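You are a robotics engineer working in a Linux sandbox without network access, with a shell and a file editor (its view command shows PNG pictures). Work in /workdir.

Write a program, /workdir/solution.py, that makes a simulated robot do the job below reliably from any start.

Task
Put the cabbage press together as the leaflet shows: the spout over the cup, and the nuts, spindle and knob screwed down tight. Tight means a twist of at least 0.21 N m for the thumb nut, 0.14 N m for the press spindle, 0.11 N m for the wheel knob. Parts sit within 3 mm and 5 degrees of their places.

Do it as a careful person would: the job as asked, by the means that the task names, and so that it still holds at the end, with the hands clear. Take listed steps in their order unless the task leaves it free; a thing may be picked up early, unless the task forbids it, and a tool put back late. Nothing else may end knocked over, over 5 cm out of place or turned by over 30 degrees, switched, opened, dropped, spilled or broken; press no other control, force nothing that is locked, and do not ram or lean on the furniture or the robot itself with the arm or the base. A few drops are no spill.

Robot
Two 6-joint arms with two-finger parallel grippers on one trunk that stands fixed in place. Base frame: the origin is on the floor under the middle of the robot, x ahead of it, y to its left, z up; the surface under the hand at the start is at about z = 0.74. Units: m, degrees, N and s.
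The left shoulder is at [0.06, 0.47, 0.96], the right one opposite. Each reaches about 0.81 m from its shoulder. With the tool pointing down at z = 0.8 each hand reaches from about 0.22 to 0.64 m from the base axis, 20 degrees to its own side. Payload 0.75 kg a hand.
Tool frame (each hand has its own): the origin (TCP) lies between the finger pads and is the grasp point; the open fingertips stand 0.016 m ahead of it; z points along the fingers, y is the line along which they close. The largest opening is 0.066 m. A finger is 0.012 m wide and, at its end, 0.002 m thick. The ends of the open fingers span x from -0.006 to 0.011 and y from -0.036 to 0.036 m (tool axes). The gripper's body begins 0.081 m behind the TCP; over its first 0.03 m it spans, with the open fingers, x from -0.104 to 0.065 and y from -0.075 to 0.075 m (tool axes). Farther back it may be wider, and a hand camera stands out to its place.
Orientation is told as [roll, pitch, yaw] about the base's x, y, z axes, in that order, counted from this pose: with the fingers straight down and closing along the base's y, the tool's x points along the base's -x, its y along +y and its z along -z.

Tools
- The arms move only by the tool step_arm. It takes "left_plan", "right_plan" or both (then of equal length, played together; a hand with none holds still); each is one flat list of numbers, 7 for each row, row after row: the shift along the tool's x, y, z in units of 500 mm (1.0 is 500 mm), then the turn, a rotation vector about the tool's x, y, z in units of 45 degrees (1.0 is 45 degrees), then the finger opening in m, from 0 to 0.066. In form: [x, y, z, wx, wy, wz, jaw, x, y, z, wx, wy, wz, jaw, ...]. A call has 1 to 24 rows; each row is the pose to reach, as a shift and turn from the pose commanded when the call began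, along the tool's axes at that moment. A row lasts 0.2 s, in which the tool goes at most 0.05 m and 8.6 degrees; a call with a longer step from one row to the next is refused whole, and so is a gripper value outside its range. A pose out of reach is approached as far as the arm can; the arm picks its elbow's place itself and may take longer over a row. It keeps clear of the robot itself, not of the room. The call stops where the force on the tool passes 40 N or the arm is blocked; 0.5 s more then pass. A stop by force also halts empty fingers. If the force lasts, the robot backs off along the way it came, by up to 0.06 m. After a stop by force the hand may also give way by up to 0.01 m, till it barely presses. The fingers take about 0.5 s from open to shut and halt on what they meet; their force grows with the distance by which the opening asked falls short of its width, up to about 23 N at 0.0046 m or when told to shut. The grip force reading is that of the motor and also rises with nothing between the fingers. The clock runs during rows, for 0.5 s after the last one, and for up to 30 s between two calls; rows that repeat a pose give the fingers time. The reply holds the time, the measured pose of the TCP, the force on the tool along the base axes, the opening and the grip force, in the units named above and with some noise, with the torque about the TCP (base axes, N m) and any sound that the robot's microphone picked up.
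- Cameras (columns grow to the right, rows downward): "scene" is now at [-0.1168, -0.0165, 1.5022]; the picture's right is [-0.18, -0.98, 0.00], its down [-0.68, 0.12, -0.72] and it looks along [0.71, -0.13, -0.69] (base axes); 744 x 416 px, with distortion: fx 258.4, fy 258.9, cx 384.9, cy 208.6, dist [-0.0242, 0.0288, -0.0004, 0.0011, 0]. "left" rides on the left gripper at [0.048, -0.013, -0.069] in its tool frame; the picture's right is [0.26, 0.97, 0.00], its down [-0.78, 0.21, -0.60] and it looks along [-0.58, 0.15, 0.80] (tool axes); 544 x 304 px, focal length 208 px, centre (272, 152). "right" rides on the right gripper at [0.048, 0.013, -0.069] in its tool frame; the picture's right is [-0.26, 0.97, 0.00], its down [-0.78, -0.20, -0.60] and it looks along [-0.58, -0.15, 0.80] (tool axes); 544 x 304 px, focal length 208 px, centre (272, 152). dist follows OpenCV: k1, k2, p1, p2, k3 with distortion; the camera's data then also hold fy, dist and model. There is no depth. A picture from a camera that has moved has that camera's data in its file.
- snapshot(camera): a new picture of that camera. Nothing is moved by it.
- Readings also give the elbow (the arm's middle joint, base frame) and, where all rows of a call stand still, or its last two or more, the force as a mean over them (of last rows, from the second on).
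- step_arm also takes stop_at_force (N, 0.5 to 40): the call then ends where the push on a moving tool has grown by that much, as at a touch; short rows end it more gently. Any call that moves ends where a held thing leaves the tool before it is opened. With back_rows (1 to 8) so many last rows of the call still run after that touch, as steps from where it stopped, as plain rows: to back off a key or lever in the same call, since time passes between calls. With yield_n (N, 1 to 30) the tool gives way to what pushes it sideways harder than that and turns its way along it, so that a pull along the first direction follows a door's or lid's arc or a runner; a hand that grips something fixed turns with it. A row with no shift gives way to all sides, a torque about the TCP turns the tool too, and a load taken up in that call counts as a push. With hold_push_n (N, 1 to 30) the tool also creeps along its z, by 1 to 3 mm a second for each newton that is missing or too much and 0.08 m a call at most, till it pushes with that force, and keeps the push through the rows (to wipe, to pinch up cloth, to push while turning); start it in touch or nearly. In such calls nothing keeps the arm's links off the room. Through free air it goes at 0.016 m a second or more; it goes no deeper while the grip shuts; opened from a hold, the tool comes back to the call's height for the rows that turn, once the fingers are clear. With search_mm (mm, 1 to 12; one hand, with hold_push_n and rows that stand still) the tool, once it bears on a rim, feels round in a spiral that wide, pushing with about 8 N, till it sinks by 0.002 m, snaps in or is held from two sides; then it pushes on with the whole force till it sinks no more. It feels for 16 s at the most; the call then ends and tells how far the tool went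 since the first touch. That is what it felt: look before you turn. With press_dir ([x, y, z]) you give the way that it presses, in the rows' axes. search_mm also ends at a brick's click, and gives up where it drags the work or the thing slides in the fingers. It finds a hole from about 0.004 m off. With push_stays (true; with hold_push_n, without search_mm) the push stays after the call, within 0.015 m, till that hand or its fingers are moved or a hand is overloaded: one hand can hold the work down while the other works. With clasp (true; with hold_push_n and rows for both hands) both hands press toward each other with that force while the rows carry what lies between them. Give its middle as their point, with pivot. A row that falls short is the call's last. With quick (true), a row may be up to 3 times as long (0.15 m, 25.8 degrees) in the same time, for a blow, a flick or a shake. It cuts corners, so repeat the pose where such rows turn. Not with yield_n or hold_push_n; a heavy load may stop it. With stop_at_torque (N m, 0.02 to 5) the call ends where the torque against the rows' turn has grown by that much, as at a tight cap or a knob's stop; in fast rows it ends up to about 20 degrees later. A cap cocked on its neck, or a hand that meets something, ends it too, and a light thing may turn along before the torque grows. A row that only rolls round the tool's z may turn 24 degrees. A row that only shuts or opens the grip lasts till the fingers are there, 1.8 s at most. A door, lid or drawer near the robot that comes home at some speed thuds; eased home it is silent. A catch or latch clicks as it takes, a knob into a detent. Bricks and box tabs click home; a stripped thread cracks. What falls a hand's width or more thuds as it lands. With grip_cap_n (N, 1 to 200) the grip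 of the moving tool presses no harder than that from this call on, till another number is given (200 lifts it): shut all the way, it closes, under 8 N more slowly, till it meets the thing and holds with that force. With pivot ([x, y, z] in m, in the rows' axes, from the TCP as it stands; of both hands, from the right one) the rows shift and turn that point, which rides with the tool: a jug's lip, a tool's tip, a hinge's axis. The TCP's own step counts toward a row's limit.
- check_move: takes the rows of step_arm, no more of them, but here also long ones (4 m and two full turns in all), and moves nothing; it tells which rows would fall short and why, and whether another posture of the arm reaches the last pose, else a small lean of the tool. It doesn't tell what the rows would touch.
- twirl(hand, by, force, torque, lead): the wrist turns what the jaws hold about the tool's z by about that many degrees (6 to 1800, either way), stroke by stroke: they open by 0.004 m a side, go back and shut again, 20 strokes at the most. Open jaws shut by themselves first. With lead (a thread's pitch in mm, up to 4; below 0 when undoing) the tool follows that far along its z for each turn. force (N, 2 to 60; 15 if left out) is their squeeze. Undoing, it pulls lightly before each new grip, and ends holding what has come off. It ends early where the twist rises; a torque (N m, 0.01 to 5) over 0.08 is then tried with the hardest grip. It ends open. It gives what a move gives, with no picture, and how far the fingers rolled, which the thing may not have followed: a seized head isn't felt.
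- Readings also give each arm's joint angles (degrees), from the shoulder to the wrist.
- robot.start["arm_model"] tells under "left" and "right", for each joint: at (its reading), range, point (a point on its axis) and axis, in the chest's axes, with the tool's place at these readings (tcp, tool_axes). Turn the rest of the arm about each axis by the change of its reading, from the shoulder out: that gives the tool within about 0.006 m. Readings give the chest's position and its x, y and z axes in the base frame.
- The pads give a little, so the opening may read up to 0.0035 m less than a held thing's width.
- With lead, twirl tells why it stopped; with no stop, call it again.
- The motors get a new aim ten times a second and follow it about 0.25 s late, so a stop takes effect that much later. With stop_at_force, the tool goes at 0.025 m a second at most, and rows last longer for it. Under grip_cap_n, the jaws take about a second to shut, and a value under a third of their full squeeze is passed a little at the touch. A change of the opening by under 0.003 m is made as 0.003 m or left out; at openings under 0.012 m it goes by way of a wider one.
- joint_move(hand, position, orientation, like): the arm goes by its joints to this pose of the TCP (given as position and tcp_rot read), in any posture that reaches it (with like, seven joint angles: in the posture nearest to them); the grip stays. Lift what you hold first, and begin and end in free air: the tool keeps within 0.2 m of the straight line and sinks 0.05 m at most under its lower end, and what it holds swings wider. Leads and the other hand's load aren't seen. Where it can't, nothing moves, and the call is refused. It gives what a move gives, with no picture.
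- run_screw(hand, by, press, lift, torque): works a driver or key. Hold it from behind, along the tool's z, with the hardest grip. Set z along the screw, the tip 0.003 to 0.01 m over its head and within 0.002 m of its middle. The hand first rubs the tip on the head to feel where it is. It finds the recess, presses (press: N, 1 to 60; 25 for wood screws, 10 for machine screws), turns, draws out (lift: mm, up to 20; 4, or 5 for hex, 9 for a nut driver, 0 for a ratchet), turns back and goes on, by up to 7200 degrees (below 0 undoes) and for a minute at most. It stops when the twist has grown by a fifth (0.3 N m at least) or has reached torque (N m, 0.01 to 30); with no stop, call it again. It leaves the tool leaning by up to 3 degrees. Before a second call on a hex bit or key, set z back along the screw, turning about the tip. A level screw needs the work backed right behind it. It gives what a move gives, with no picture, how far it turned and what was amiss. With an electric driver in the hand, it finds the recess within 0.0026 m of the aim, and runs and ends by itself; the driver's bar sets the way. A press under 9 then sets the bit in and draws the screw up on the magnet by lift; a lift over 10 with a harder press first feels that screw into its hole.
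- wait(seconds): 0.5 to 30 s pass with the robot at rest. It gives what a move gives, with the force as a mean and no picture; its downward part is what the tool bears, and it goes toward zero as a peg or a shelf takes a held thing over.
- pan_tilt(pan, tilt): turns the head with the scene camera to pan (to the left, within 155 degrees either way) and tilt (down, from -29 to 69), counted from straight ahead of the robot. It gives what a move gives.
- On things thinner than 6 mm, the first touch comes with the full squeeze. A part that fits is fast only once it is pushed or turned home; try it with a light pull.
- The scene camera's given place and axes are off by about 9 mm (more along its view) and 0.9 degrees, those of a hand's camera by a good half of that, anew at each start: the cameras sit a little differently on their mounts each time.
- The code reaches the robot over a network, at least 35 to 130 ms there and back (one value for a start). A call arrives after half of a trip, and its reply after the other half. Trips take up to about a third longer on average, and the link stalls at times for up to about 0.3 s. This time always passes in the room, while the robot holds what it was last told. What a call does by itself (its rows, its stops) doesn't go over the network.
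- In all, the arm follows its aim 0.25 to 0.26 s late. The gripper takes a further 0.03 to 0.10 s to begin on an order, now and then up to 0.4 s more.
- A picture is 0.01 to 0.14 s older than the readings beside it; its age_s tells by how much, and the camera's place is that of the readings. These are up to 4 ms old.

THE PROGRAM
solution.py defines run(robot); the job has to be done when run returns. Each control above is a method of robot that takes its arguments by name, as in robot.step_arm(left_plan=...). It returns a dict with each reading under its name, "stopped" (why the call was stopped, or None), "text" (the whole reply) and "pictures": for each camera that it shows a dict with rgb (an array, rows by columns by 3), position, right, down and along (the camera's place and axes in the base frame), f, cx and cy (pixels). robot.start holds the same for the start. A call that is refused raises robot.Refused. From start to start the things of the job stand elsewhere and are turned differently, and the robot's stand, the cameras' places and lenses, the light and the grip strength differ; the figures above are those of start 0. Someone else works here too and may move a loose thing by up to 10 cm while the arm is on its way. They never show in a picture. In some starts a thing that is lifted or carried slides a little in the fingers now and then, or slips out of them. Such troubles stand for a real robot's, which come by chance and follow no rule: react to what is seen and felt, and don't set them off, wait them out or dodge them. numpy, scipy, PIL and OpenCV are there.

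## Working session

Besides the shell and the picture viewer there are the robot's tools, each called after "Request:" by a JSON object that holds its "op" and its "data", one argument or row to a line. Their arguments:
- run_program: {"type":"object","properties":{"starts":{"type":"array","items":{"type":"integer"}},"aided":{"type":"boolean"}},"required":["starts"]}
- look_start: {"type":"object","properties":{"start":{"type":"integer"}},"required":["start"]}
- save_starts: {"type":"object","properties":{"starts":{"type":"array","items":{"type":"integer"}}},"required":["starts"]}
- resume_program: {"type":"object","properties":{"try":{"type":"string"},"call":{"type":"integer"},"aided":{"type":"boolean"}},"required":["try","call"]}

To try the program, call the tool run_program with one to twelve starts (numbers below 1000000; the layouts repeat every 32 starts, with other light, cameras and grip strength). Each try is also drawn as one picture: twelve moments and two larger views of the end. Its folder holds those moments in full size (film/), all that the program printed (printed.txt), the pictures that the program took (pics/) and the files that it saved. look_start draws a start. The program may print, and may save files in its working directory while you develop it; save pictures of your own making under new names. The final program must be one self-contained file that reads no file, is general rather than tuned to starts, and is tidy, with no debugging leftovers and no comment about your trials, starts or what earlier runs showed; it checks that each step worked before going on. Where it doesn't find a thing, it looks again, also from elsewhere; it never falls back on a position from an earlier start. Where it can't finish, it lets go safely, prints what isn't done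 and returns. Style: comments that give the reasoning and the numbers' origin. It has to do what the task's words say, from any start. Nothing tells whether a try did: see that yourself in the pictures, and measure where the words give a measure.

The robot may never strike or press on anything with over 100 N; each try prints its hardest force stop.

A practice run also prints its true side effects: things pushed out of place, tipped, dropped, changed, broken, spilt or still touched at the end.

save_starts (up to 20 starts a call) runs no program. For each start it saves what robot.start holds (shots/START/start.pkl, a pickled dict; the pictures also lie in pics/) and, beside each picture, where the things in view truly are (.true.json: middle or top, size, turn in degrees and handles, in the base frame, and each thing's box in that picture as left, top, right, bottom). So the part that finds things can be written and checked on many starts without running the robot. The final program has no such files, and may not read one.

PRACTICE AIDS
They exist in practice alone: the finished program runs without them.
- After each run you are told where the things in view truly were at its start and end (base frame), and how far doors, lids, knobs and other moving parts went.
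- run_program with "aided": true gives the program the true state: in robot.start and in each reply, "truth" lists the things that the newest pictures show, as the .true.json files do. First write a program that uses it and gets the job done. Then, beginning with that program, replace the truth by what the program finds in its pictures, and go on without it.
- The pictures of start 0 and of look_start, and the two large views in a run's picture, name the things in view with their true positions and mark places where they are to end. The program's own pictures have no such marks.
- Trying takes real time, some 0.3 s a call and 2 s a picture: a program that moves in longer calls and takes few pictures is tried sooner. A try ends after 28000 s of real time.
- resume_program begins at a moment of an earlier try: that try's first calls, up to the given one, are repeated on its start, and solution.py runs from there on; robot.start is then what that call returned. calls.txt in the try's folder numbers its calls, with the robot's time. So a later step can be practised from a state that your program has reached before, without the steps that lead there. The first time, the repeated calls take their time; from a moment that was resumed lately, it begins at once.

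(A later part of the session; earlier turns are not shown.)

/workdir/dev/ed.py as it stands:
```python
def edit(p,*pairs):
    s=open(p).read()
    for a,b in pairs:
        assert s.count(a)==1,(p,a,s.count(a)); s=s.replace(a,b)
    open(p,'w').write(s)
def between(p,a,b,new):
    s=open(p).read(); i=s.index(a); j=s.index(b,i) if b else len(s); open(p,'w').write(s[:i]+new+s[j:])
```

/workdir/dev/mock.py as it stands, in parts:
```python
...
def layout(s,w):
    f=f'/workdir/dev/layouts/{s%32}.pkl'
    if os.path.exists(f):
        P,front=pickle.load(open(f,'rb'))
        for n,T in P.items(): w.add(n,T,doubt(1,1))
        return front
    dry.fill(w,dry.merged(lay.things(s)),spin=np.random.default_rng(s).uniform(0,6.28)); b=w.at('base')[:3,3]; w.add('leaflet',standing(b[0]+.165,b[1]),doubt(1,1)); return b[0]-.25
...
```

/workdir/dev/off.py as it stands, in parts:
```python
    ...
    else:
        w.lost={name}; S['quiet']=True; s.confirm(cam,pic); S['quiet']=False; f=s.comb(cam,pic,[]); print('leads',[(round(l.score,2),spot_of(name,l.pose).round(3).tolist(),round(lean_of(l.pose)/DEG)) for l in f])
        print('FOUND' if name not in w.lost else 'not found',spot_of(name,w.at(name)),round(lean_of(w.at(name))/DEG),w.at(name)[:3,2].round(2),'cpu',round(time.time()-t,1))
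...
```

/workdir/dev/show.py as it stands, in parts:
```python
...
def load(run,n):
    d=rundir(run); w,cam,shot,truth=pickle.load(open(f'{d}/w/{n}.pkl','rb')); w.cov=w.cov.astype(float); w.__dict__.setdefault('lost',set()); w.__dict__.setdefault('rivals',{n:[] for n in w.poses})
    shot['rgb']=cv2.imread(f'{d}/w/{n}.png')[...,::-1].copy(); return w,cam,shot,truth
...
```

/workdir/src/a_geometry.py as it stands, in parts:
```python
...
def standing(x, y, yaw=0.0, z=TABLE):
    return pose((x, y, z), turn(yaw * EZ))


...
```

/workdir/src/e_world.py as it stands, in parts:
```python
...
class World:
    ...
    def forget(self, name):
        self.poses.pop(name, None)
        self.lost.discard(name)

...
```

```bash
cd /workdir/src; cat h_arms.py
```

```text
from g3_bench import *

# ----------------------------------------------------------------------------
# Moving the arms. Poses are true poses; the joint offsets are taken out on the way to the robot.
# ----------------------------------------------------------------------------

# Measured as command less reading over many moves: the arm's weight bends each joint by this much
# for each metre of its lever, and friction holds it behind by a fixed angle and a share of that bend.
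GIVE = np.array([0, 2.2, 2.05, 8, 6, 0]) * DEG
SOFTNESS = np.array([0.62, 0.24, 0.21, 0.9, 0.67, 0.9]) * DEG          # and each N m of torque by this much
FRICTION, LOADED_FRICTION = np.array([0.29, 0.11, 0.14, 0.12, 0.12, 0.5]) * DEG, 0.55
# The heavier parts, in units of the arm's weight, which is about 9 N.
WEIGHT = dict(beam=0.5, pan=0.3, sleeve=0.15, plunger=0.15, basket=0.15, wheel=0.15, spindle=0.1)
PARK = {hand: pose((0.29, side * 0.40, 1.06), FINGERS_DOWN) for hand, side in zip(HANDS, (1, -1))}


class Trouble(Exception):
    """A step did not work out."""


def sag(hand, q, load):
    """How far the commands must lie off a posture to bear the arm, whose weight acts about 5 cm beyond the wrist, and a load."""
    *_, bent, tool = links(hand, q[..., None, :] + 1e-4 * np.eye(7, 6, -1))
    height = bent[..., 2, 3] + 0.05 * bent[..., 2, 2] + load * tool[..., 2, 3]
    return GIVE * (height[..., 1:] - height[..., :1]) / 1e-4


def lifted(hand, T, height, inward):
    """The joints for the pose raised to a height and drawn toward the shoulder, farther if reach asks for it."""
    way = unit((SHOULDER[hand] - T[:3, 3]) * [1, 1, 0])
    trials = shifted(T, max(height - T[2, 3], 0) * EZ + np.outer(inward + np.arange(0, 0.1, 0.005), way))
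    q, spare = joints_for(hand, trials)
    return np.clip(q[np.argmax(spare > 4 * MM)], JOINT_LOW, JOINT_HIGH)


def paced(hand, corners):
    """Postures for the rows along a joint path: rounded at its corners and slow at both ends."""
    fine = np.vstack([np.linspace(a, b, 60, endpoint=False) for a, b in zip(corners, corners[1:])] + [corners[-1:]])
    T = tool_at(hand, fine)
    shift = np.linalg.norm(np.diff(T[:, :3, 3], axis=0), axis=1)
    swing = np.arccos(np.clip((np.einsum('nij,nij->n', T[1:, :3, :3], T[:-1, :3, :3]) - 1) / 2, -1, 1))
    gone = np.r_[0, np.cumsum(shift)]
    stride = np.minimum(0.044, 0.014 + 0.4 * np.minimum(gone, gone[-1] - gone))[1:]
    clock = np.r_[0, np.cumsum(np.maximum(shift / stride, swing / (7.8 * DEG)) + 1e-9)]
    ticks = np.linspace(0, clock[-1], int(np.ceil(clock[-1])) + 1)
    q = np.stack([np.interp(ticks, clock, joint) for joint in fine.T], -1)
    q[1:-1] = (q[:-2] + 2 * q[1:-1] + q[2:]) / 4
    return q


class Arms:
    def __init__(self, robot, world):
        self.robot, self.world, self.reading = robot, world, robot.start
        self.bias, self.roughness = ({hand: np.full(6, first) for hand in HANDS} for first in (0.0, 1.0))
        self.aim = {hand: self.command(hand, world.joints[hand]) for hand in HANDS}   # as last commanded
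        self.jaw, self.adrift = dict.fromkeys(HANDS, WIDE), set(HANDS)

    def call(self, control, **arguments):
        self.reading = getattr(self.robot, control)(**arguments)
        self.world.update(self.reading)
        note_call(self, control, arguments)  #dev
        return self.reading

    def reading_for(self, hand, T):
        """What the joints read when the tool truly lies at T."""
        return joints_for(hand, nudged(T, -self.world.slop[hand]))[0] - self.world.offsets[hand]

    def sag(self, hand, q):
        return sag(hand, q, WEIGHT.get(kind_of(self.world.held(hand) or 'nothing'), 0)) + self.bias[hand]

    def friction(self, hand, q):
        return self.roughness[hand] * (FRICTION + LOADED_FRICTION * np.abs(self.sag(hand, q) - self.bias[hand]))

    def command(self, hand, q, lead=0):
        """The pose to command so that the joints read q, with their commands ahead of them by lead."""
        return tool_at(hand, q + self.sag(hand, q) + lead)

    def play(self, tracks, **options):
        """Command a list of poses for one hand or both; returns why it was stopped, or None."""
        for first in range(0, len(next(iter(tracks.values()))), 24):
            plans = {}
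            for hand, track in tracks.items():
                steps = [inverse(self.aim[hand]) @ T for T in track[first:first + 24]]
                rows = [[*S[:3, 3] / 0.5, *turn_of(S) / (45 * DEG), self.jaw[hand]] for S in steps]
                plans[hand + '_plan'] = np.ravel(rows).tolist()
            reading = self.call('step_arm', **plans, **options)
            stopped = reading['stopped'] or ('out of reach' if 'out of reach' in reading['text'] else None)
            for hand, track in tracks.items():
                self.aim[hand] = track[first:first + 24][-1]
                if stopped or 'hold_push_n' in options:
                    self.lose_aim(hand)
                if stopped and 'left the tool' in stopped and self.world.held(hand):
                    self.world.drop(self.world.held(hand))
            note_aim(self)  #dev
            if stopped:
                return stopped
        return None

    def lose_aim(self, hand):
        """The robot has changed the commanded pose by itself, so that it is only roughly known."""
        reset = 'the measured one' in self.reading['text']
        self.aim[hand] = read_pose(self.reading, hand) if reset else self.command(hand, self.world.joints[hand])
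        self.adrift.add(hand)

    def regain_aim(self, hand):
        """Rows count from the commanded pose, so it has to be known: a joint move on the spot sets it."""
        if hand in self.adrift:
            self.aim[hand] = T = self.command(hand, self.world.joints[hand])
            self.call('joint_move', hand=hand, position=T[:3, 3].tolist(), like=list(self.reading[hand + '_joint angles']),
                      orientation=Rotation.from_matrix(T[:3, :3] @ FINGERS_DOWN).as_euler('xyz', degrees=True).tolist())
            self.adrift.remove(hand)

    def line(self, hand, goal, stride=0.04, count=1, start=None):
        """Poses on the straight way from the commanded one to a goal."""
        start = self.aim[hand] if start is None else start
        step = step_between(start, goal)
        count = int(np.ceil(max(size(step[:3]) / stride, size(step[3:]) / (7 * DEG), count)))
        return [nudged(start, step * (k + 1) / count) for k in range(count)]

    def grip(self, hand, opening, **options):
        self.jaw[hand] = float(np.clip(opening, 0, WIDE))
        self.play({hand: [self.aim[hand]]}, **options)

    def load(self, hand):
        name = self.world.held(hand)
        return None if name is None else moved(self.world.poses[name], SKIN[kind_of(name)])

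    def cloud(self, hand):
        return arm_cloud(hand, self.world.posture(hand), self.world.opening[hand], self.load(hand))

    def route(self, hand, goal, other):
        """Postures on a free way to the goal: direct if there is room, else over the top."""
        room, here = Room(self.world, hand, other=other), self.world.at(hand)
        first, last = self.world.posture(hand), joints_for(hand, goal)[0]
        opening = max(self.world.opening[hand], self.jaw[hand])
        ways = [[first, last]] + [[first, lifted(hand, here, z, inward), lifted(hand, goal, z, inward), last]
                                  for inward in (0, 0.07, 0.15) for z in (0.84, 0.89, 0.94, 0.99, 1.04, 1.09, 1.14)]
        best = -np.inf, None
        for q in sorted((paced(hand, way) for way in ways), key=len):
            fine = np.stack([q[:-1], (q[:-1] + q[1:]) / 2], 1).reshape(-1, 6)
            fine = np.vstack([fine, q[-1:]])
            gaps, places = room.gaps(arm_cloud(hand, fine, opening, self.load(hand))), tool_at(hand, fine)[:, :3, 3]
            # Under way the arm cuts corners and wants 2 cm; near the ends it has what the ends have.
            away = [np.linalg.norm(places - places[k], axis=1) for k in (0, -1)]
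            wanted = np.minimum(np.minimum(gaps[0] + 0.15 * away[0], max(gaps[-1], 0) + 0.15 * away[1]) - 2 * MM, 0.02)
            best = max(best, (float((gaps - wanted).min()), q), key=lambda pair: pair[0])
            if best[0] >= 0:
                break
        return best

    def travel(self, hand, goal):
        """Go to a pose through free air; the other arm is parked first if it is in the way."""
        other = OTHER[hand]
        self.regain_aim(hand)
        spare, q = self.route(hand, goal, self.cloud(other))
        if goal is not PARK[hand] and not self.world.held(other):
            near = Room(self.world, hand, {}, self.cloud(other), floor=False)
            if near.around(goal, self.jaw[hand], self.load(hand)) < 0.03 or spare < min(self.route(hand, goal, None)[0], 0):
                self.travel(other, PARK[other])
                spare, q = self.route(hand, goal, self.cloud(other))
        note('travel', hand, goal[:3, 3], 'spare', round(spare / MM, 1), 'rows', len(q))  #dev
        if spare < -8 * MM:
            raise Trouble(f'no free way for the {hand} arm')
        q, track = np.vstack([q[:-1] - self.world.offsets[hand], self.reading_for(hand, goal)]), []
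        ways = np.tanh(np.diff(q, axis=0) / (0.2 * DEG))
        for T in self.command(hand, q[1:], self.friction(hand, q[1:]) * ways):
            track += self.line(hand, T, 0.049, start=track[-1] if track else None)
        stopped = self.play({hand: track})
        if stopped:
            raise Trouble(f'the {hand} arm was stopped: {stopped}')
        self.learn(hand, ways[-1])

    def lead(self, hand):
        """How far the joints' commands now lie ahead of them, beyond what is reckoned with."""
        q = self.world.joints[hand]
        return joints_for(hand, self.aim[hand])[0] - self.sag(hand, q) - q

    def learn(self, hand, way):
        """After a move through free air, the lead that was not foreseen corrects the sag and the friction."""
        lead, friction = self.lead(hand), self.friction(hand, self.world.joints[hand])
        way = np.where(np.abs(way) > 0.9, np.sign(way), np.sign(lead) * (np.abs(lead) > friction))
        excess = np.abs(way) * lead - way * friction
        self.bias[hand] = np.clip(self.bias[hand] + 0.55 * excess, -2 * DEG, 2 * DEG)
        self.roughness[hand] = np.clip(self.roughness[hand] * (1 + 0.2 * np.clip(way * excess / friction, -1, 1)), 0.6, 1.8)

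    def urge(self, hand, change):
        """The lead for that change. Joints that are to stay get little, so that their friction holds them."""
        friction = self.friction(hand, self.world.joints[hand])
        return np.where(np.abs(change) > 0.05 * DEG, np.sign(change) * friction, np.clip(self.lead(hand), -0.4 * friction, 0.4 * friction))

    def straight(self, hand, goal, stride):
        """The commands for a straight way to a near pose."""
        q, end = self.world.joints[hand], self.reading_for(hand, goal)
        lead = self.urge(hand, end - q)
        track = self.line(hand, self.command(hand, end, lead), stride, start=self.command(hand, q, lead))
        return self.line(hand, track[0], 0.049) + track[1:]

    def glide(self, hand, goal, stride=0.012, free=False, **options):
        """Go straight to a near pose; free tells that nothing is touched there."""
        before = self.world.joints[hand]
        stopped = self.play({hand: self.straight(hand, goal, stride)}, **options)
        if free and stopped:
            raise Trouble(f'the {hand} hand was stopped: {stopped}')
        if free:
            self.learn(hand, np.tanh((self.world.joints[hand] - before) / (0.25 * DEG)))
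        return stopped

    def relax(self, *hands):
        """Command the arms to where they are, so that they push on nothing."""
        goals = {hand: self.command(hand, self.world.joints[hand]) for hand in hands}
        count = max(len(self.line(hand, goals[hand])) for hand in hands)
        self.play({hand: self.line(hand, goals[hand], count=count) for hand in hands})

    def haul(self, goals, force):
        """Lead both hands to their goals, commanded so far ahead that each pulls with that force."""
        commands = {}
        for hand, T in goals.items():
            q = self.reading_for(hand, T)
            J = jacobian(hand, q)
            turning = np.tanh(np.linalg.solve(J, np.r_[unit(force[:2]), 0, 0, 0, 0]) / 0.3)
            commands[hand] = self.command(hand, q, self.friction(hand, q) * turning + SOFTNESS * (force @ J[:3]))
        count = max(len(self.line(hand, commands[hand], 0.008)) for hand in HANDS)
        return self.play({hand: self.line(hand, commands[hand], count=count) for hand in HANDS})

    def inch(self, hand, point, shifts, joints=(1, 1, 0, 0, 1, 0)):
        """Changes of only some joints that shift a point of the tool about that far. The elbow sticks most."""
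        tool = self.world.at(hand)
        J = (passed_on(tool, pose(carry(tool, point))) @ jacobian(hand, self.world.posture(hand)))[:3] * joints
        return shifts @ np.linalg.solve(J @ J.T + 0.02 ** 2 * np.eye(3), J)

    def shift_joints(self, hand, change, stride=0.012, **options):
        return self.glide(hand, nudged(tool_at(hand, self.world.posture(hand) + change), self.world.slop[hand]), stride, **options)

    def dip(self, hand, point, depth, **options):
        """Lower the tool by the shoulder alone. Near the shoulder's height that is straight down, and no other joint comes unstuck."""
        level = abs(carry(self.world.at(hand), point)[2] - SHOULDER[hand][2]) < 0.1
        return self.shift_joints(hand, self.inch(hand, point, -depth * EZ, (0, 1, 0, 0, not level, 0)), 0.004, **options)

    def wiggle(self, hand, point, middle, radius, press, guided):
        """Lead a point of the tool about a middle and back to it, while it bears on something by that overtravel.

        To find a guide it goes once round. In a guide it jams at the sides, so there it crosses the middle
        again and again while the wrist rocks.
        """
        angles = np.linspace(0, np.pi, 22) if guided else np.linspace(0, 2.5 * np.pi, 11)
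        radii, rock = (radius * np.sin(3 * angles), 1.5 * DEG * np.sin(4 * angles)) if guided else (radius, 0 * angles)
        angles = angles + self.world.random.uniform(0, 2 * np.pi)
        figure = np.pad(np.c_[radii * np.cos(angles), radii * np.sin(angles), 0 * angles], ((0, 2), (0, 0)))
        shifts = (middle - carry(self.world.at(hand), point)) * [1, 1, 0] + figure - press * EZ
        q = self.world.joints[hand] + self.inch(hand, point, shifts) + np.outer(np.r_[rock, 0, 0], np.eye(6)[5])
        ways = np.tanh((np.diff(q, axis=0, prepend=self.world.joints[hand][None]) + [0, 0.06 * DEG, 0, 0, 0, 0]) / (0.03 * DEG))
        return self.play({hand: list(self.command(hand, q, self.friction(hand, q) * ways))})

    def settle(self, hand, goal, point=np.zeros(3), across=1.3 * MM, upward=2.5 * MM, tries=4):
        """Work against the joints' friction till a point of the tool lies where the goal pose has it."""
        for attempt in range(tries + 1):
            tool = self.world.at(hand)
            miss, turned = carry(goal, point) - carry(tool, point), size(step_between(tool, goal)[3:])
            note('   settle', hand, (miss / MM).round(1), round(turned / DEG, 1), (self.bias[hand] / DEG).round(1)[:5], self.roughness[hand].round(1)[:5])  #dev
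            if attempt == tries or size(miss[:2]) < across and abs(miss[2]) < upward and turned < 1.5 * DEG:
                return miss
            if abs(miss[2]) > 6 * MM or size(miss[:2]) > 3 * MM or turned > 1.5 * DEG:
                self.glide(hand, goal, free=True)
            else:
                self.shift_joints(hand, self.inch(hand, point, miss), free=True)
```

```bash
cd /workdir/dev; export OMP_NUM_THREADS=1 OPENBLAS_NUM_THREADS=1; python3 - <<'E'
from ed import *
edit('off.py',("w.lost={name}; S['quiet']=True","[w.forget(o) for o in list(w.lost) if o!=name]; w.lost={name}; S['quiet']=True"))
E
python3 off.py 058_start184 spindle 58 60 97 10 -u 2>&1 | cut -c1-250 | grep -v "prove nut"
```

```text
--- 58 right [('press spindle', [0.311, -0.222, 0.781], 6.0, 0)]
Traceback (most recent call last):
  File "/workdir/dev/off.py", line 13, in <module>
    [w.forget(o) for o in list(w.lost) if o!=name]; w.lost={name}; S['quiet']=True; s.confirm(cam,pic); S['quiet']=False; f=s.comb(cam,pic,[]); print('leads',[(round(l.score,2),spot_of(name,l.pose).round(3).tolist(),round(lean_of(l.pose)/DEG)) for l 
                                                                                                                            ~~~~~~^^^^^^^^^^^^
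  File "/workdir/src/m_search.py", line 291, in comb
    self.prove(camera, picture, name, [T for T in self.niches(name) if self.vacant(name, T) and self.shown(camera, picture, name, T) > 0.4])
                                                  ~~~~~~~~~~~^^^^^^
  File "/workdir/src/m_search.py", line 62, in niches
    poses = [world.at('board') @ pose(np.multiply(place, MM)) for part, place in ON_BOARD.items()
             ~~~~~~~~^^^^^^^^^
  File "/workdir/src/e_world.py", line 70, in at
    return np.eye(4) if name is None else self.at(self.parents[name]) @ self.poses[name]
                                                                        ~~~~~~~~~~^^^^^^
KeyError: 'board'
```

```bash
cd /workdir/src; cat j_skills.py
```

```text
from i_eyes import *

# ----------------------------------------------------------------------------
# Taking parts up and putting them in their places.
# ----------------------------------------------------------------------------

PRESS = 5 * MM                           # overtravel that makes the soft arm bear on a thing with about 3 N


class Carrying:
    """One part on its way in one hand."""

    def __init__(self, arms, eyes, name, hand):
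        self.arms, self.eyes, self.world, self.name, self.hand = arms, eyes, arms.world, name, hand
        self.cameras, self.parent, self.target = [hand], None, None

    def check(self, stopped, doing):
        if stopped:
            raise Trouble(f'{doing} the {self.name}: {stopped}')

    def take(self, move, rise):
        """Grip the part and lift it straight up."""
        arms, world, name, hand = self.arms, self.world, self.name, self.hand
        arms.jaw[hand] = min(move.width + AIR, WIDE)
        planned = world.at(name)
        arms.travel(hand, backed_off(planned @ move.grip))
        for distance in (0.02, 0):
            if not self.eyes.look(hand, name):
                world.lost.add(name)
                raise Trouble(f'the {name} is not where it was')
            if planned[:3, 2] @ world.at(name)[:3, 2] < np.cos(25 * DEG):
                raise Trouble(f'the {name} lies otherwise than it seemed')
            arms.settle(hand, backed_off(world.at(name) @ move.grip, distance), across=1.5 * MM, tries=2 if distance else 4)
        self.eyes.look(hand, name)
        arms.grip(hand, 0)
        if abs(world.opening[hand] - move.width + 1 * MM) > 3.5 * MM:
            world.lost.add(name)
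            raise Trouble(f'the grip on the {name} is {world.opening[hand] / MM:.0f} mm wide')
        world.attach(name, hand)
        world.loosen(name, world.play(name, (0.7, 2, 0.7), (1, 1.5, 1)))
        self.check(arms.glide(hand, shifted(world.at(hand), rise * EZ)), 'lifting')
        self.eyes.look(hand, name)
        note('   in hand', (step_between(inverse(move.grip), world.poses[name]) / ([MM] * 3 + [DEG] * 3)).round(1))  #dev

    def foot(self):
        return self.world.poses[self.name][:3, 3]

    def goal(self):
        return self.world.at(self.parent) @ self.target

    def miss(self):
        """Where the part's foot is, seen from its goal."""
        return self.world.at(self.name)[:3, 3] - self.goal()[:3, 3]

    def tool_for(self, height):
        return shifted(self.goal(), height * EZ) @ inverse(self.world.poses[self.name])

    def look(self):
        for camera in self.cameras:
            self.eyes.look_at_press(camera, self.name) if self.parent else self.eyes.look(camera, self.name)
        note('   AT', self.name, (self.miss() / MM).round(1), 'lean', (self.world.at(self.name)[:2, 2] / DEG).round(1)); truth_of(kind_of(self.name))  #dev

    def arrive(self, stop, parent):
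        """Carry the part to above the stop's best pose for it."""
        world, goal = self.world, best_goal(stop, self.hand)
        if goal is None:
            raise Trouble(f'the {self.name} lies badly in the hand')
        self.parent, self.target = parent, inverse(world.at(parent)) @ goal
        self.arms.travel(self.hand, self.tool_for(stop.rise))
        world.loosen(self.name, world.play(self.name, (0.3, 0.1, 0.3), (0.7, 0.7, 0.3)))

    def call_watcher(self, height):
        """The other hand's camera comes to see the guide from the side."""
        if len(self.cameras) == 1 and self.eyes.face(OTHER[self.hand], self.goal()[:3, 3] + height * EZ, 0.2, 55 * DEG):
            self.cameras.append(OTHER[self.hand])

    def line_up(self, height):
        """Bring the part over its guide, by what the cameras see."""
        for above, across in ((12 * MM, 2 * MM), (5 * MM, 1 * MM)):
            self.look()
            if self.miss()[2] > height + above - 4 * MM or above < 6 * MM:
                self.arms.settle(self.hand, self.tool_for(height + above), self.foot(), across, upward=3 * MM)

    def bear_down(self, height, within, guided=False):
        """Lower the part to that height, and wiggle it while it is held up. True if it got there."""
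        arms = self.arms
        self.check(arms.dip(self.hand, self.foot(), self.miss()[2] - height + PRESS), 'lowering')
        for radius in (2.5, 4, 6) if guided else (1.2, 2.2, 3.2):
            note('   DOWN', self.name, (self.miss() / MM).round(1), 'wanted', round(height / MM, 1))  #dev
            if self.miss()[2] < height + within:
                break
            self.check(arms.wiggle(self.hand, self.foot(), self.goal()[:3, 3], radius * MM, PRESS + 1 * MM, guided), 'wiggling')
        self.world.loosen(self.name, self.world.play(self.name, (0.5, 0.1, 0.5), (0.5, 1, 0.3)))
        self.look()
        return self.miss()[2] < height + within

    def enter(self, entry):
        """Get the part into the guide that begins that far over its goal."""
        depth = min(entry, 4 * MM)
        for _ in range(4):
            self.line_up(entry)
            if self.bear_down(entry - depth, 2 * MM) and size(self.miss()[:2]) < 2.5 * MM:
                return
            self.check(self.arms.dip(self.hand, self.foot(), -0.008), 'lifting')
            self.call_watcher(entry)
        raise Trouble(f'the {self.name} does not go in')

    def sink(self):
        """Lower the part along its guide, by stretches short enough that a jam stays gentle."""
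        for _ in range(9):
            left = self.miss()[2]
            if left < 10 * MM:
                break
            wanted = max(left - 0.035, 5 * MM)
            self.check(self.arms.glide(self.hand, self.tool_for(wanted), 0.008), 'lowering')
            jammed = self.miss()[2] > wanted + 8 * MM and not self.bear_down(self.miss()[2] - 4 * MM, 1.5 * MM, guided=True)
            if jammed and kind_of(self.name) == 'sleeve' and self.miss()[2] < 0.07:
                return                   # only the hand's push to the side holds it up; let go, it slips the rest of the way
        if self.miss()[2] > 2 * MM and not self.bear_down(0, 3 * MM) and self.miss()[2] > 8 * MM:
            raise Trouble(f'the {self.name} does not go all the way down')

    def release(self):
        arms, world, hand = self.arms, self.world, self.hand
        arms.relax(hand)                 # a push that is left would jerk the opening fingers
        world.attach(self.name, None)
        arms.grip(hand, world.opening[hand] + AIR + 1 * MM)
        world.loosen(self.name, doubt(1, 1.5))
        self.check(arms.glide(hand, backed_off(world.at(hand))), 'leaving')

    def build_in(self, watched):
        """Put the part on its seat in the press."""
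        world, name, entry = self.world, self.name, SEATS[self.name].entry * MM
        self.arrive(seat_stop(world, name), 'base')
        if watched:
            self.call_watcher(entry)
        self.enter(entry)
        self.sink()
        self.release()
        if entry > 8 * MM:               # a long guide holds the part on its axis, however it has turned in the fingers
            slipped = self.miss()[2] * (self.miss()[2] > 10 * MM)
            world.loosen(name, doubt(np.array([3, 3, 1]), 3), -slipped * np.eye(6)[2])
            upright = pose(self.goal()[:3, 3], about(2, yaw_of(world.at(name))))
            world.assume(name, 'base', upright, np.eye(6)[[0, 1, 3, 4]], (1 * MM, 1 * MM, 1 * DEG, 1 * DEG))

    def lay_down(self, stop):
        """Put the part on the table."""
        self.arrive(stop, None)
        self.look()
        self.arms.settle(self.hand, self.tool_for(8 * MM), self.foot(), across=4 * MM, upward=3 * MM, tries=2)
        self.check(self.arms.glide(self.hand, self.tool_for(-PRESS), 0.004), 'lowering')
        self.release()
        self.world.assume(self.name, None, self.goal(), np.eye(6)[2:5], (0.3 * MM, 0.3 * DEG, 0.3 * DEG))
        if lean_of(self.goal()) > 20 * DEG:
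            self.world.suspect(self.name)
        self.look()


class Sliding:
    """The press on its way to another place, with a hand on each rod; ways are the hands' poses along it."""

    def __init__(self, arms, eyes, goal, ways):
        self.arms, self.eyes, self.world, self.goal, self.ways = arms, eyes, arms.world, goal, ways
        self.start, self.held = self.world.at('base'), {}        # held: where each hand is, from the foot of its rod

    def take_hold(self):
        arms, world = self.arms, self.world
        for hand in HANDS:
            arms.jaw[hand] = POST_OPENING
            arms.travel(hand, self.ways[hand][0] @ pose(-BACK_OFF * EZ))
            if not self.eyes.look_at_press(hand):
                raise Trouble('the press is not where it was')
        planned, self.start = self.start, world.at('base')
        for hand in HANDS:
            grip = shifted(self.ways[hand][0], post_of(hand, self.start) - post_of(hand, planned))
            arms.settle(hand, grip, across=2.5 * MM, upward=5 * MM, tries=2)
        self.set_jaws(0)
        self.held = {hand: world.at(hand)[:3, 3] - post_of(hand, self.start) for hand in HANDS}

    def set_jaws(self, opening):
        self.arms.jaw = dict.fromkeys(HANDS, opening)
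        self.arms.play({hand: [self.arms.aim[hand]] for hand in HANDS})

    def pull(self):
        """The force for each hand. As read from the arms' bend, the bare base takes 12.5 N a hand, and each part
        0.4 of its weight more. Once the nuts hold all together, the hands also bear some of the weight."""
        built = [kind_of(name) for name in self.world.parts() if self.world.parents[name] == 'base']
        lift = 5 * (built.count('nut') == 2)
        drag = 12.5 + 3.6 * sum(WEIGHT.get(kind, 0) for kind in built) - 0.8 * lift
        return 0.9 * drag * unit((self.goal - self.start)[:3, 3] * [1, 1, 0]) + lift * EZ

    def pose_at(self, hand, share):
        """Where the hand is after that share of the way."""
        way = self.ways[hand]
        post = post_of(hand, nudged(self.start, share * step_between(self.start, self.goal)))
        return pose(post + self.held[hand], nudged(way[0], share * step_between(way[0], way[-1]))[:3, :3])

    def haul(self):
        """Go by stretches of 25 mm at most. What a hand lags behind after one is added to its commands for the next."""
        count, trims = int(np.ceil(size((self.goal - self.start)[:2, 3]) / 0.025)), np.zeros((2, 3))
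        for stretch in range(1, count + 4):
            goals = [self.pose_at(hand, min(stretch / count, 1)) for hand in HANDS]
            stopped = self.arms.haul({hand: shifted(T, trim) for hand, T, trim in zip(HANDS, goals, trims)}, self.pull())
            misses = np.array([(T - self.world.at(hand))[:3, 3] * [1, 1, 0] for hand, T in zip(HANDS, goals)])
            note('   SLID', stretch, count, (misses[:, :2] / MM).round(1).tolist())  #dev
            if stopped or min(self.world.opening.values()) < 3.5 * MM:
                raise Trouble(f'sliding the press: {stopped or "a hand has lost its rod"}')
            if stretch < count:
                misses[:, 1] = misses[:, 1].mean()               # the rods' distance cannot change
                trims += np.clip(0.6 * misses, -0.015, 0.015)
            elif size(misses.mean(0)) > 4 * MM:                  # turning it on the spot would take too much force
                trims += np.clip(1.2 * misses.mean(0), -0.012, 0.012)
            else:
                break

    def let_go(self):
        arms, world = self.arms, self.world
        arms.relax(*HANDS)
        left, right = (world.at(hand)[:3, 3] - self.held[hand] for hand in HANDS)
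        now = standing(*(left + right)[:2] / 2, np.arctan2(*(left - right)[1::-1]) - np.pi / 2)
        world.loosen('base', doubt(np.array([5, 5, 0]), np.array([0, 0, 2.5])), step_between(self.start, now) * [1, 1, 0, 0, 0, 1])
        self.set_jaws(POST_OPENING)
        for hand in HANDS:
            arms.glide(hand, world.at(hand) @ pose(-BACK_OFF * EZ))

    def run(self):
        self.take_hold()
        try:
            if min(self.world.opening.values()) < 3.5 * MM:
                raise Trouble('a hand has missed its rod')
            self.haul()
        finally:
            self.let_go()
        if not [name for hand in HANDS for name in self.eyes.look_at_press(hand)]:
            raise Trouble('the press is not where the hands left it')
```

```bash
cd /workdir/src; cat k_screws.py n_job.py
```

```text
from j_skills import *

# ----------------------------------------------------------------------------
# Screwing down, by strokes of the wrist's roll with the fingers upright on the part's axis.
# ----------------------------------------------------------------------------

# Pitch and length of each thread in mm, from the parts' descent, and the task's twist in N m.
Thread = namedtuple('Thread', 'pitch length tight')
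THREADS = dict(nut=Thread(1.25, 7, 0.21), spindle=Thread(6, 30, 0.14), knob=Thread(1.25, 7.5, 0.11))
STROKE = 158 * DEG                       # to either side of the roll's middle
SEATED = 4 * MM                          # a screw that is seen this near to its thread's end may be at it
LOADED = 0.07                            # a twist above this, in N m, is more than the reading's scatter


def upright(hand, point, roll=0.0):
    """The pose with the fingers straight down at a point and the wrist's roll at that angle."""
    return pose(point, aimed(heading_to(hand, point), 0, roll))


def rolled(T, angle, pitch=0.0):
    """The rows that roll the tool from a pose, 23.5 degrees at a time, and follow a thread."""
    count = int(np.ceil(abs(angle) / (23.5 * DEG)))
    return [T @ pose(EZ * pitch * MM * part / (2 * np.pi), about(2, part)) for part in angle * np.arange(1, count + 1) / count]


class Screwing:
    """One part being screwed down by one hand."""

    def __init__(self, arms, eyes, name):
        self.arms, self.eyes, self.world, self.name = arms, eyes, arms.world, name
        self.thread, self.hold = THREADS[kind_of(name)], HOLDS[kind_of(name)][0]
        self.seat = pose((SEATS[name].place - self.thread.length * EZ) * MM)
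        self.hand = min(HANDS, key=lambda hand: range_to(hand, self.world.at(name)[:3, 3]))
        self.width = self.hold.width * MM
        self.frictions = [0.14]          # what the roll reads while it turns freely, in N m
        self.wary = 0                    # short steps still to be made after a stop by torque
        self.best, self.slips = 0, 0     # the highest twist at the thread's end; how often the fingers slipped there

    def twist(self):
        return self.arms.reading[self.hand + '_moment'][2] - np.median(self.frictions)

    def roll(self):
        return self.world.joints[self.hand][5]

    def to_go(self):
        return (self.world.at(self.name) - self.world.at('base') @ self.seat)[2, 3]

    def grip_pose(self):
        """Over the thread's axis, with the wrist wound back and the fingertips clear of what the part comes down on."""
        place = (self.world.at('base') @ self.seat)[:3, 3] + EZ * max(self.to_go() + (self.hold.height + self.hold.ahead) * MM, 21 * MM)
        return upright(self.hand, place, self.world.offsets[self.hand][5] - STROKE)

    def turn_by(self, angle, press, **options):
        """Roll the wrist; True if the rising twist stopped it."""
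        arms, hand, before = self.arms, self.hand, self.roll()
        start = arms.aim[hand] @ pose(press * EZ)
        stopped = arms.play({hand: [start] * (press > 0) + rolled(start, angle, self.thread.pitch)}, **options)
        note('   ROLL', round(angle / DEG), 'at', round(self.roll() / DEG), 'M', arms.reading[hand + '_moment'][2], round(self.twist(), 2), (stopped or '')[:60])  #dev
        if stopped and 'torque' not in stopped and not (self.best > LOADED and 'left the tool' in stopped):
            raise Trouble(f'turning the {self.name}: {stopped}')
        sunk = (self.roll() - before) / (2 * np.pi) * self.thread.pitch
        self.world.loosen(self.name, doubt(np.array([0, 0, 0.4 * sunk]), 0), -sunk * MM * np.eye(6)[2])
        return bool(stopped)

    def stroke(self):
        """Grip and turn as far as the wrist goes, or till the twist suffices or the fingers slip."""
        arms, world, hand = self.arms, self.world, self.hand
        wanted = 1.6 * self.thread.tight + 0.06      # friction grows with the load, and the reading scatters
        arms.settle(hand, self.grip_pose(), across=1.5 * MM, upward=2 * MM, tries=3)
        arms.grip(hand, 0)
        if abs(world.opening[hand] - self.width) > 4 * MM:
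            raise Trouble(f'the grip on the {self.name} is {world.opening[hand] / MM:.0f} mm wide')
        press, twist, loaded = 2 * MM, 0, []     # a slight push keeps the part on its thread
        while self.roll() < STROKE - 2 * DEG and self.best < wanted:
            # A stop by torque may fail to come, and fingers that slip for long walk off the part. So the last
            # millimetres go in short steps, as do those after such a stop, with a reading at rest after each.
            free, room = (self.to_go() / MM - 1.5) / self.thread.pitch * 2 * np.pi, STROKE - self.roll()
            easy = twist < LOADED and self.best < 2 * LOADED
            if not loaded:
                place = world.at(hand)[:2, 3]
            if free > 30 * DEG and easy and self.wary <= 0:
                self.wary, press = 3 * self.turn_by(min(free, room), press, stop_at_torque=0.05), 0
                if self.wary:
                    continue
            else:
                step = 20 if easy and self.wary < 3 else np.clip((wanted - twist) / 0.02, 3, 8)
                self.turn_by(min(step * DEG, room), press)
                self.wary, press = self.wary - 1, 0
            twist = self.twist()
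            if abs(twist) < LOADED and self.best < 2 * LOADED:
                self.frictions.append(arms.reading[hand + '_moment'][2])
            self.best = max(self.best, twist) if self.to_go() < SEATED else 0
            loaded = loaded + [twist] if twist > LOADED or max(loaded, default=0) > 2 * LOADED else []
            walked = size(world.at(hand)[:2, 3] - place) > 3 * MM or world.opening[hand] < self.width - 4 * MM
            if loaded and (walked or len(loaded) >= 10 or twist < max(loaded) - 0.12):
                self.slips += self.best > 2 * LOADED
                return

    def tight(self):
        """Fingers that slip give no more; then the twist counts with less of a margin, after three slips with none."""
        margin = (0.12, 0.06, 0.04, -0.04)[min(self.slips, 3)]
        return self.best >= self.thread.tight + margin and self.to_go() < SEATED

    def run(self):
        arms, world, hand = self.arms, self.world, self.hand
        arms.travel(OTHER[hand], PARK[OTHER[hand]])          # the camera's bracket sweeps a wide circle
        arms.jaw[hand] = self.width + 17 * MM
        arms.travel(hand, shifted(self.grip_pose(), 0.03 * EZ))
        for _ in range(int(self.thread.length / self.thread.pitch * np.pi / STROKE) + 7):
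            self.eyes.look(hand, 'base', 'beam', self.name)
            self.stroke()
            note('   LEFT', self.name, round(self.to_go() / MM, 1), 'best', round(self.best, 2), 'slips', self.slips); truth_of(kind_of(self.name))  #dev
            arms.grip(hand, self.width + 17 * MM)
            arms.regain_aim(hand)
            if self.tight():
                break
            back = -STROKE - self.roll()
            over = arms.straight(hand, self.grip_pose() @ pose(axes=about(2, -back)), 0.02)
            if arms.play({hand: over + rolled(over[-1], back)}):
                raise Trouble(f'the {hand} wrist was stopped while it wound back')
        arms.glide(hand, shifted(world.at(hand), 0.04 * EZ), free=True)
        if not self.tight():
            raise Trouble(f'the {self.name} did not get tight')
        if self.best < self.thread.tight:
            print(f'The fingers slip on the {self.name} at about {self.best:.2f} N m; it may not be quite tight.')
from m_search import *

# ----------------------------------------------------------------------------
# The job.
# ----------------------------------------------------------------------------

WATCHED = ('sleeve', 'beam', 'spindle')  # the hand that holds these cannot see their guides well
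PATIENCE, MOST_STEPS = 4, 70             # troubles in a row, and steps in all, before the job is given up


class Job:
    def __init__(self, robot):
        self.robot, self.world = robot, World(robot.start)
        self.arms = Arms(robot, self.world)
        self.eyes = Eyes(self.arms)
        self.search, self.bench = Search(self.arms, self.eyes), None
        self.todo, self.loose = list(SEATS), None        # loose: a screw that is on but not yet tight
        self.troubles, self.shaken = 0, False

    def seated(self, name):
        """Whether a part sits on its seat within what the task allows; a screw may be anywhere on its thread."""
        T, seat = inverse(self.world.at('base')) @ self.world.at(name), SEATS[name]
        off, length = T[:3, 3] / MM - seat.place, THREADS.get(kind_of(name), Thread(0, 0, 0)).length
        turned = min(abs(wrap(yaw_of(T) - yaw * DEG)) for yaw in seat.yaws) if seat.yaws else 0
        note('   SEATED?', name, off.round(1), round(lean_of(T) / DEG, 1), round(turned / DEG, 1))  #dev
        return size(off[:2]) < 2.7 and -3 - length < off[2] < 3 and lean_of(T) < 4.5 * DEG and turned < 4 * DEG

    def inspect(self, name, cameras=()):
        """Whether the part is seen to sit right: by the cameras as they stand, else from two more sides."""
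        seen = [name in self.eyes.look_at_press(camera, name) for camera in cameras]
        for hand in sorted(HANDS, key=lambda hand: range_to(hand, self.world.at(name)[:3, 3])):
            if any(seen) and self.seated(name):
                break
            if self.eyes.face(hand, middle_of(name, self.world.at(name)), 0.2, 35 * DEG):
                seen.append(name in self.eyes.look_at_press(hand, name))
        truth_of(kind_of(name))  #dev
        if not any(seen):
            self.world.drop(name)
        return any(seen) and self.seated(name)

    def accept(self, name):
        """The part is in: from now on it goes with the press."""
        world = self.world
        world.attach(name, 'base')
        seat = pose(carry(world.at('base'), np.multiply(SEATS[name].place, MM)), about(2, yaw_of(world.at(name))))
        ways = [0, 1, 3, 4] + [2] * (kind_of(name) not in THREADS)
        world.assume(name, 'base', seat, np.eye(6)[ways], np.array([0.7 * MM, 0.7 * MM, 0.5 * MM, 0.5 * DEG, 0.5 * DEG])[ways])
        self.todo.remove(name)
        self.loose, self.troubles = name if kind_of(name) in THREADS else None, 0

    def rise(self, name):
        """How far a part must go straight up to come free."""
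        T = inverse(self.world.at('base')) @ self.world.at(name)
        on_guide = size(T[:2, 3] / MM - SEATS[name].place[:2]) < 15
        return max(LIFT, on_guide * ((SEATS[name].place[2] + SEATS[name].entry) * MM + HOVER - T[2, 3]))

    def slide(self, goal, ways):
        before = self.world.at('base')
        try:
            Sliding(self.arms, self.eyes, goal, ways).run()
        finally:
            if size((self.world.at('base') - before)[:2, 3]) > 0.02:         # part of the way is progress, too
                self.troubles = 0

    def act(self, action):
        what, name, how = action
        note('ACTION', what, name, (how.hand, round(how.cost, 1), how.goal[:3, 3], 'tilt', round(np.degrees(np.arccos(-(how.goal @ how.grip)[2, 2])))) if what != 'slide' else how[0][:3, 3], 't', S['t'])  #dev
        if what == 'slide':
            return self.slide(*how)
        carrying = Carrying(self.arms, self.eyes, name, how.hand)
        carrying.take(how, self.rise(name))
        if what == 'relay':
            self.bench.relays[name] += 1
            return carrying.lay_down(Stop(self.world, name, how.goal))
        carrying.build_in(watched=kind_of(name) in WATCHED or self.troubles > 0)
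        if not self.inspect(name, carrying.cameras):
            raise Trouble(f'the {name} does not sit right')
        self.accept(name)

    def away(self):
        return size((self.world.at('base') - self.bench.home)[:2, 3]) > NEAR_HOME + 5 * MM

    def clear_hand(self, hand):
        """Lay down what the hand holds; else open it and draw it back."""
        world, arms, name = self.world, self.arms, self.world.held(hand)
        arms.relax(hand)
        if name:
            carrying, bases = Carrying(arms, self.eyes, name, hand), [world.at('base'), self.bench.home]
            if world.at(name)[2, 3] < TABLE + 0.22:
                carrying.check(arms.glide(hand, shifted(world.at(hand), self.rise(name) * EZ)), 'lifting')
            self.eyes.look(hand, name)
            # If it cannot be set down as it should rest, it goes down as it hangs.
            balls, T = arms.cloud(hand), world.at(name)
            hanging = pose((T[2, 3] - (balls[:, 2] - balls[:, 3]).min() + TABLE + PRESS + 1 * MM) * EZ, T[:3, :3])
            stops = [self.bench.aside_stop(name, bases, rest) for rest in [*restings(name, T), hanging]]
            carrying.lay_down(next((stop for stop in stops if best_goal(stop, hand) is not None), stops[-1]))
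        elif world.at(hand)[2, 3] < PARK[hand][2, 3] - 0.05:
            if arms.jaw[hand] == 0:
                arms.grip(hand, world.opening[hand] + AIR)
            arms.glide(hand, backed_off(world.at(hand), 0.06))

    def regroup(self):
        """After a trouble: free the hands and see how things lie."""
        for hand in sorted(HANDS, key=lambda hand: bool(self.world.held(hand))):
            self.clear_hand(hand)
        if self.bench:
            self.search.update()
        if self.loose and not self.inspect(self.loose):
            self.world.attach(self.loose, None)
            self.todo, self.loose = [self.loose] + self.todo, None
            self.search.update()
        for name in self.todo[:2] if self.bench else ():         # one that slipped over its guide may have gone home by itself
            if self.seated(name) and self.inspect(name):
                self.accept(name)
        self.shaken = False

    def survey(self):
        self.bench, self.troubles = Bench(self.world, self.search.survey()), 0

    def build(self):
        if self.loose:
            Screwing(self.arms, self.eyes, self.loose).run()
            self.loose, self.troubles = None, 0
            return
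        action = self.bench.next_action(self.todo)
        if action is None:
            raise Trouble(f'no way was found to put the {self.todo[0]} in')
        self.act(action)

    def take_back(self):
        action = self.bench.way_home(self.todo)
        if action is None:
            raise Trouble('no way was found to slide the press back')
        self.act(action)

    def attempt(self, step):
        try:
            step()
        except (Trouble, self.robot.Refused) as trouble:
            print(f'Trouble: {trouble}.')
            note('TROUBLE', trouble); truth_of('')  #dev
            self.troubles, self.shaken = self.troubles + 1, True

    def persist(self, step, needed):
        """Repeat a step while it is needed."""
        for _ in range(MOST_STEPS):
            if self.troubles > PATIENCE or not (self.shaken or needed()):
                break
            checkpoint(self, f'{self.todo[:1]} {self.loose}')  #dev
            self.attempt(self.regroup if self.shaken else step)

    def astray(self):
        """A last look from both sides: the parts of the press that should show there and do not."""
        missed = {name: 0 for name in ['base', *SEATS] if name not in self.todo}
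        for hand in HANDS:
            if self.eyes.face(hand, self.world.at('base')[:3, 3] + 0.1 * EZ, 0.28, 50 * DEG):
                picture = self.eyes.picture(hand)
                for name in missed:
                    missed[name] += self.eyes.fit(hand, picture, name).fails()
        return [name for name in missed if missed[name] == 2]

    def finish(self):
        if self.bench and not self.shaken:
            for name in self.astray():
                print(f'Not done: the {name} is no longer seen in its place.')
        truth_of('')  #dev
        for hand in HANDS:
            self.arms.travel(hand, PARK[hand])

    def run(self):
        self.persist(self.survey, lambda: self.bench is None)
        if self.bench:
            self.persist(self.build, lambda: self.todo or self.loose)
            self.troubles = min(self.troubles, PATIENCE - 1)     # a half-built press is taken back as well
            self.persist(self.take_back, self.away)
        self.attempt(self.finish)
        undone = [f'the {self.loose} is not tight'] * bool(self.loose) + [f'the {name} is not in' for name in self.todo]
        if self.bench and self.away():
            undone.append('the press is not back in its place')
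        print('Not done: ' + '; '.join(undone) + '.' if undone else 'All parts are in and screwed down.')
        note('END', undone, 't', S['t'])  #dev


def run(robot):
    Job(robot).run()
```

```bash
cd /workdir/dev; export OMP_NUM_THREADS=1 OPENBLAS_NUM_THREADS=1; python3 - <<'E'
from ed import *
edit('off.py',("[w.forget(o) for o in list(w.lost) if o!=name]; w.lost={name}; S['quiet']=True","[w.poses.__setitem__(o,standing(3,3)) for o in list(w.lost) if o!=name and o in w.poses]; w.lost={name}|({'board'} & w.lost); S['quiet']=True"))
import sys,pickle; sys.path[:0]=['/workdir/src']
from a_geometry import *
P,f=pickle.load(open('/workdir/runs/058_start184/layout.pkl','rb')); P['spindle']=standing(0.311,-0.222); pickle.dump((P,f),open('layouts/24.pkl','wb'))
E
python3 off.py 058_start184 spindle 58 60 97 10 -u 2>&1 | cut -c1-250 | grep -v "prove nut"; (python3 mock.py 24 25 26 27 28 29 > /tmp/m1.txt 2>&1 &  python3 mock.py 30 31 14 16 18 4 > /tmp/m2.txt 2>&1; wait); cat /tmp/m1.txt /tmp/m2.txt | cut -c1-420
```

```text
--- 58 right [('press spindle', [0.311, -0.222, 0.781], 6.0, 0)]
        prove spindle: q=0.48 d=0.48 c=0.35 n=75 ev=-3 [ 0.321 -0.216  0.761] -120 lean 64 x 0.45 askew 
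        prove spindle: q=0.43 d=0.43 c=0.36 n=71 ev=-7 [ 0.321 -0.215  0.758] -98 lean 70 x 0.4 askew 
        prove spindle: q=0.88 d=0.88 c=0.41 n=51 ev=28 [ 0.311 -0.225  0.778] 0 lean 0 x 0.86  
leads [(np.float64(0.47), [0.591, -0.199, 0.778], 0), (np.float64(0.33), [0.591, -0.191, 0.778], 0), (np.float64(0.26), [0.311, -0.224, 0.778], 0)]
FOUND [ 0.311 -0.225  0.778] 0 [-0. -0.  1.] cpu 14.7
--- 60 right [('press spindle', [0.311, -0.222, 0.781], 6.0, 0)]
        prove board: q=0.81 d=0.81 c=0.58 n=87 ev=40 [ 0.589 -0.197  0.756] -88 lean 0 x 0.79  
leads [(np.float64(0.46), [0.595, -0.195, 0.778], 0)]
not found [ 0.305 -0.215  0.753] 83 [ 0.93 -0.34  0.12] cpu 14.9
--- 97 left [('press spindle', [0.311, -0.222, 0.781], 6.0, 0)]
leads [(np.float64(0.42), [0.327, 0.13, 0.778], 0), (np.float64(0.31), [0.398, 0.347, 0.753], 83), (np.float64(0.25), [0.421, 0.25, 0.753], 83), (np.float64(0.25), [0.418, 0.305, 0.753], 83)]
not found [0.332 0.135 0.778] 0 [0. 0. 1.] cpu 4.1
Traceback (most recent call last):
  File "/workdir/dev/off.py", line 8, in <module>
    b=w.at('base')[:3,3]; s.area=(.24,-.45),(.78,.55); s.tumbled='-u' not in sys.argv; s.bar=SURE_FIT; w.lost.add(name); w.parents[name]=None; t=time.time(); s.last={name:last} if last is not None else {}
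      ~~~~^^^^^^^^
  File "/workdir/src/e_world.py", line 70, in at
    return np.eye(4) if name is None else self.at(self.parents[name]) @ self.poses[name]
                                                  ~~~~~~~~~~~~^^^^^^
KeyError: 'base'
Still running in the background as job /tmp/bash_jobs.1000/dbba2d1c80d0 (pid 12108).
```

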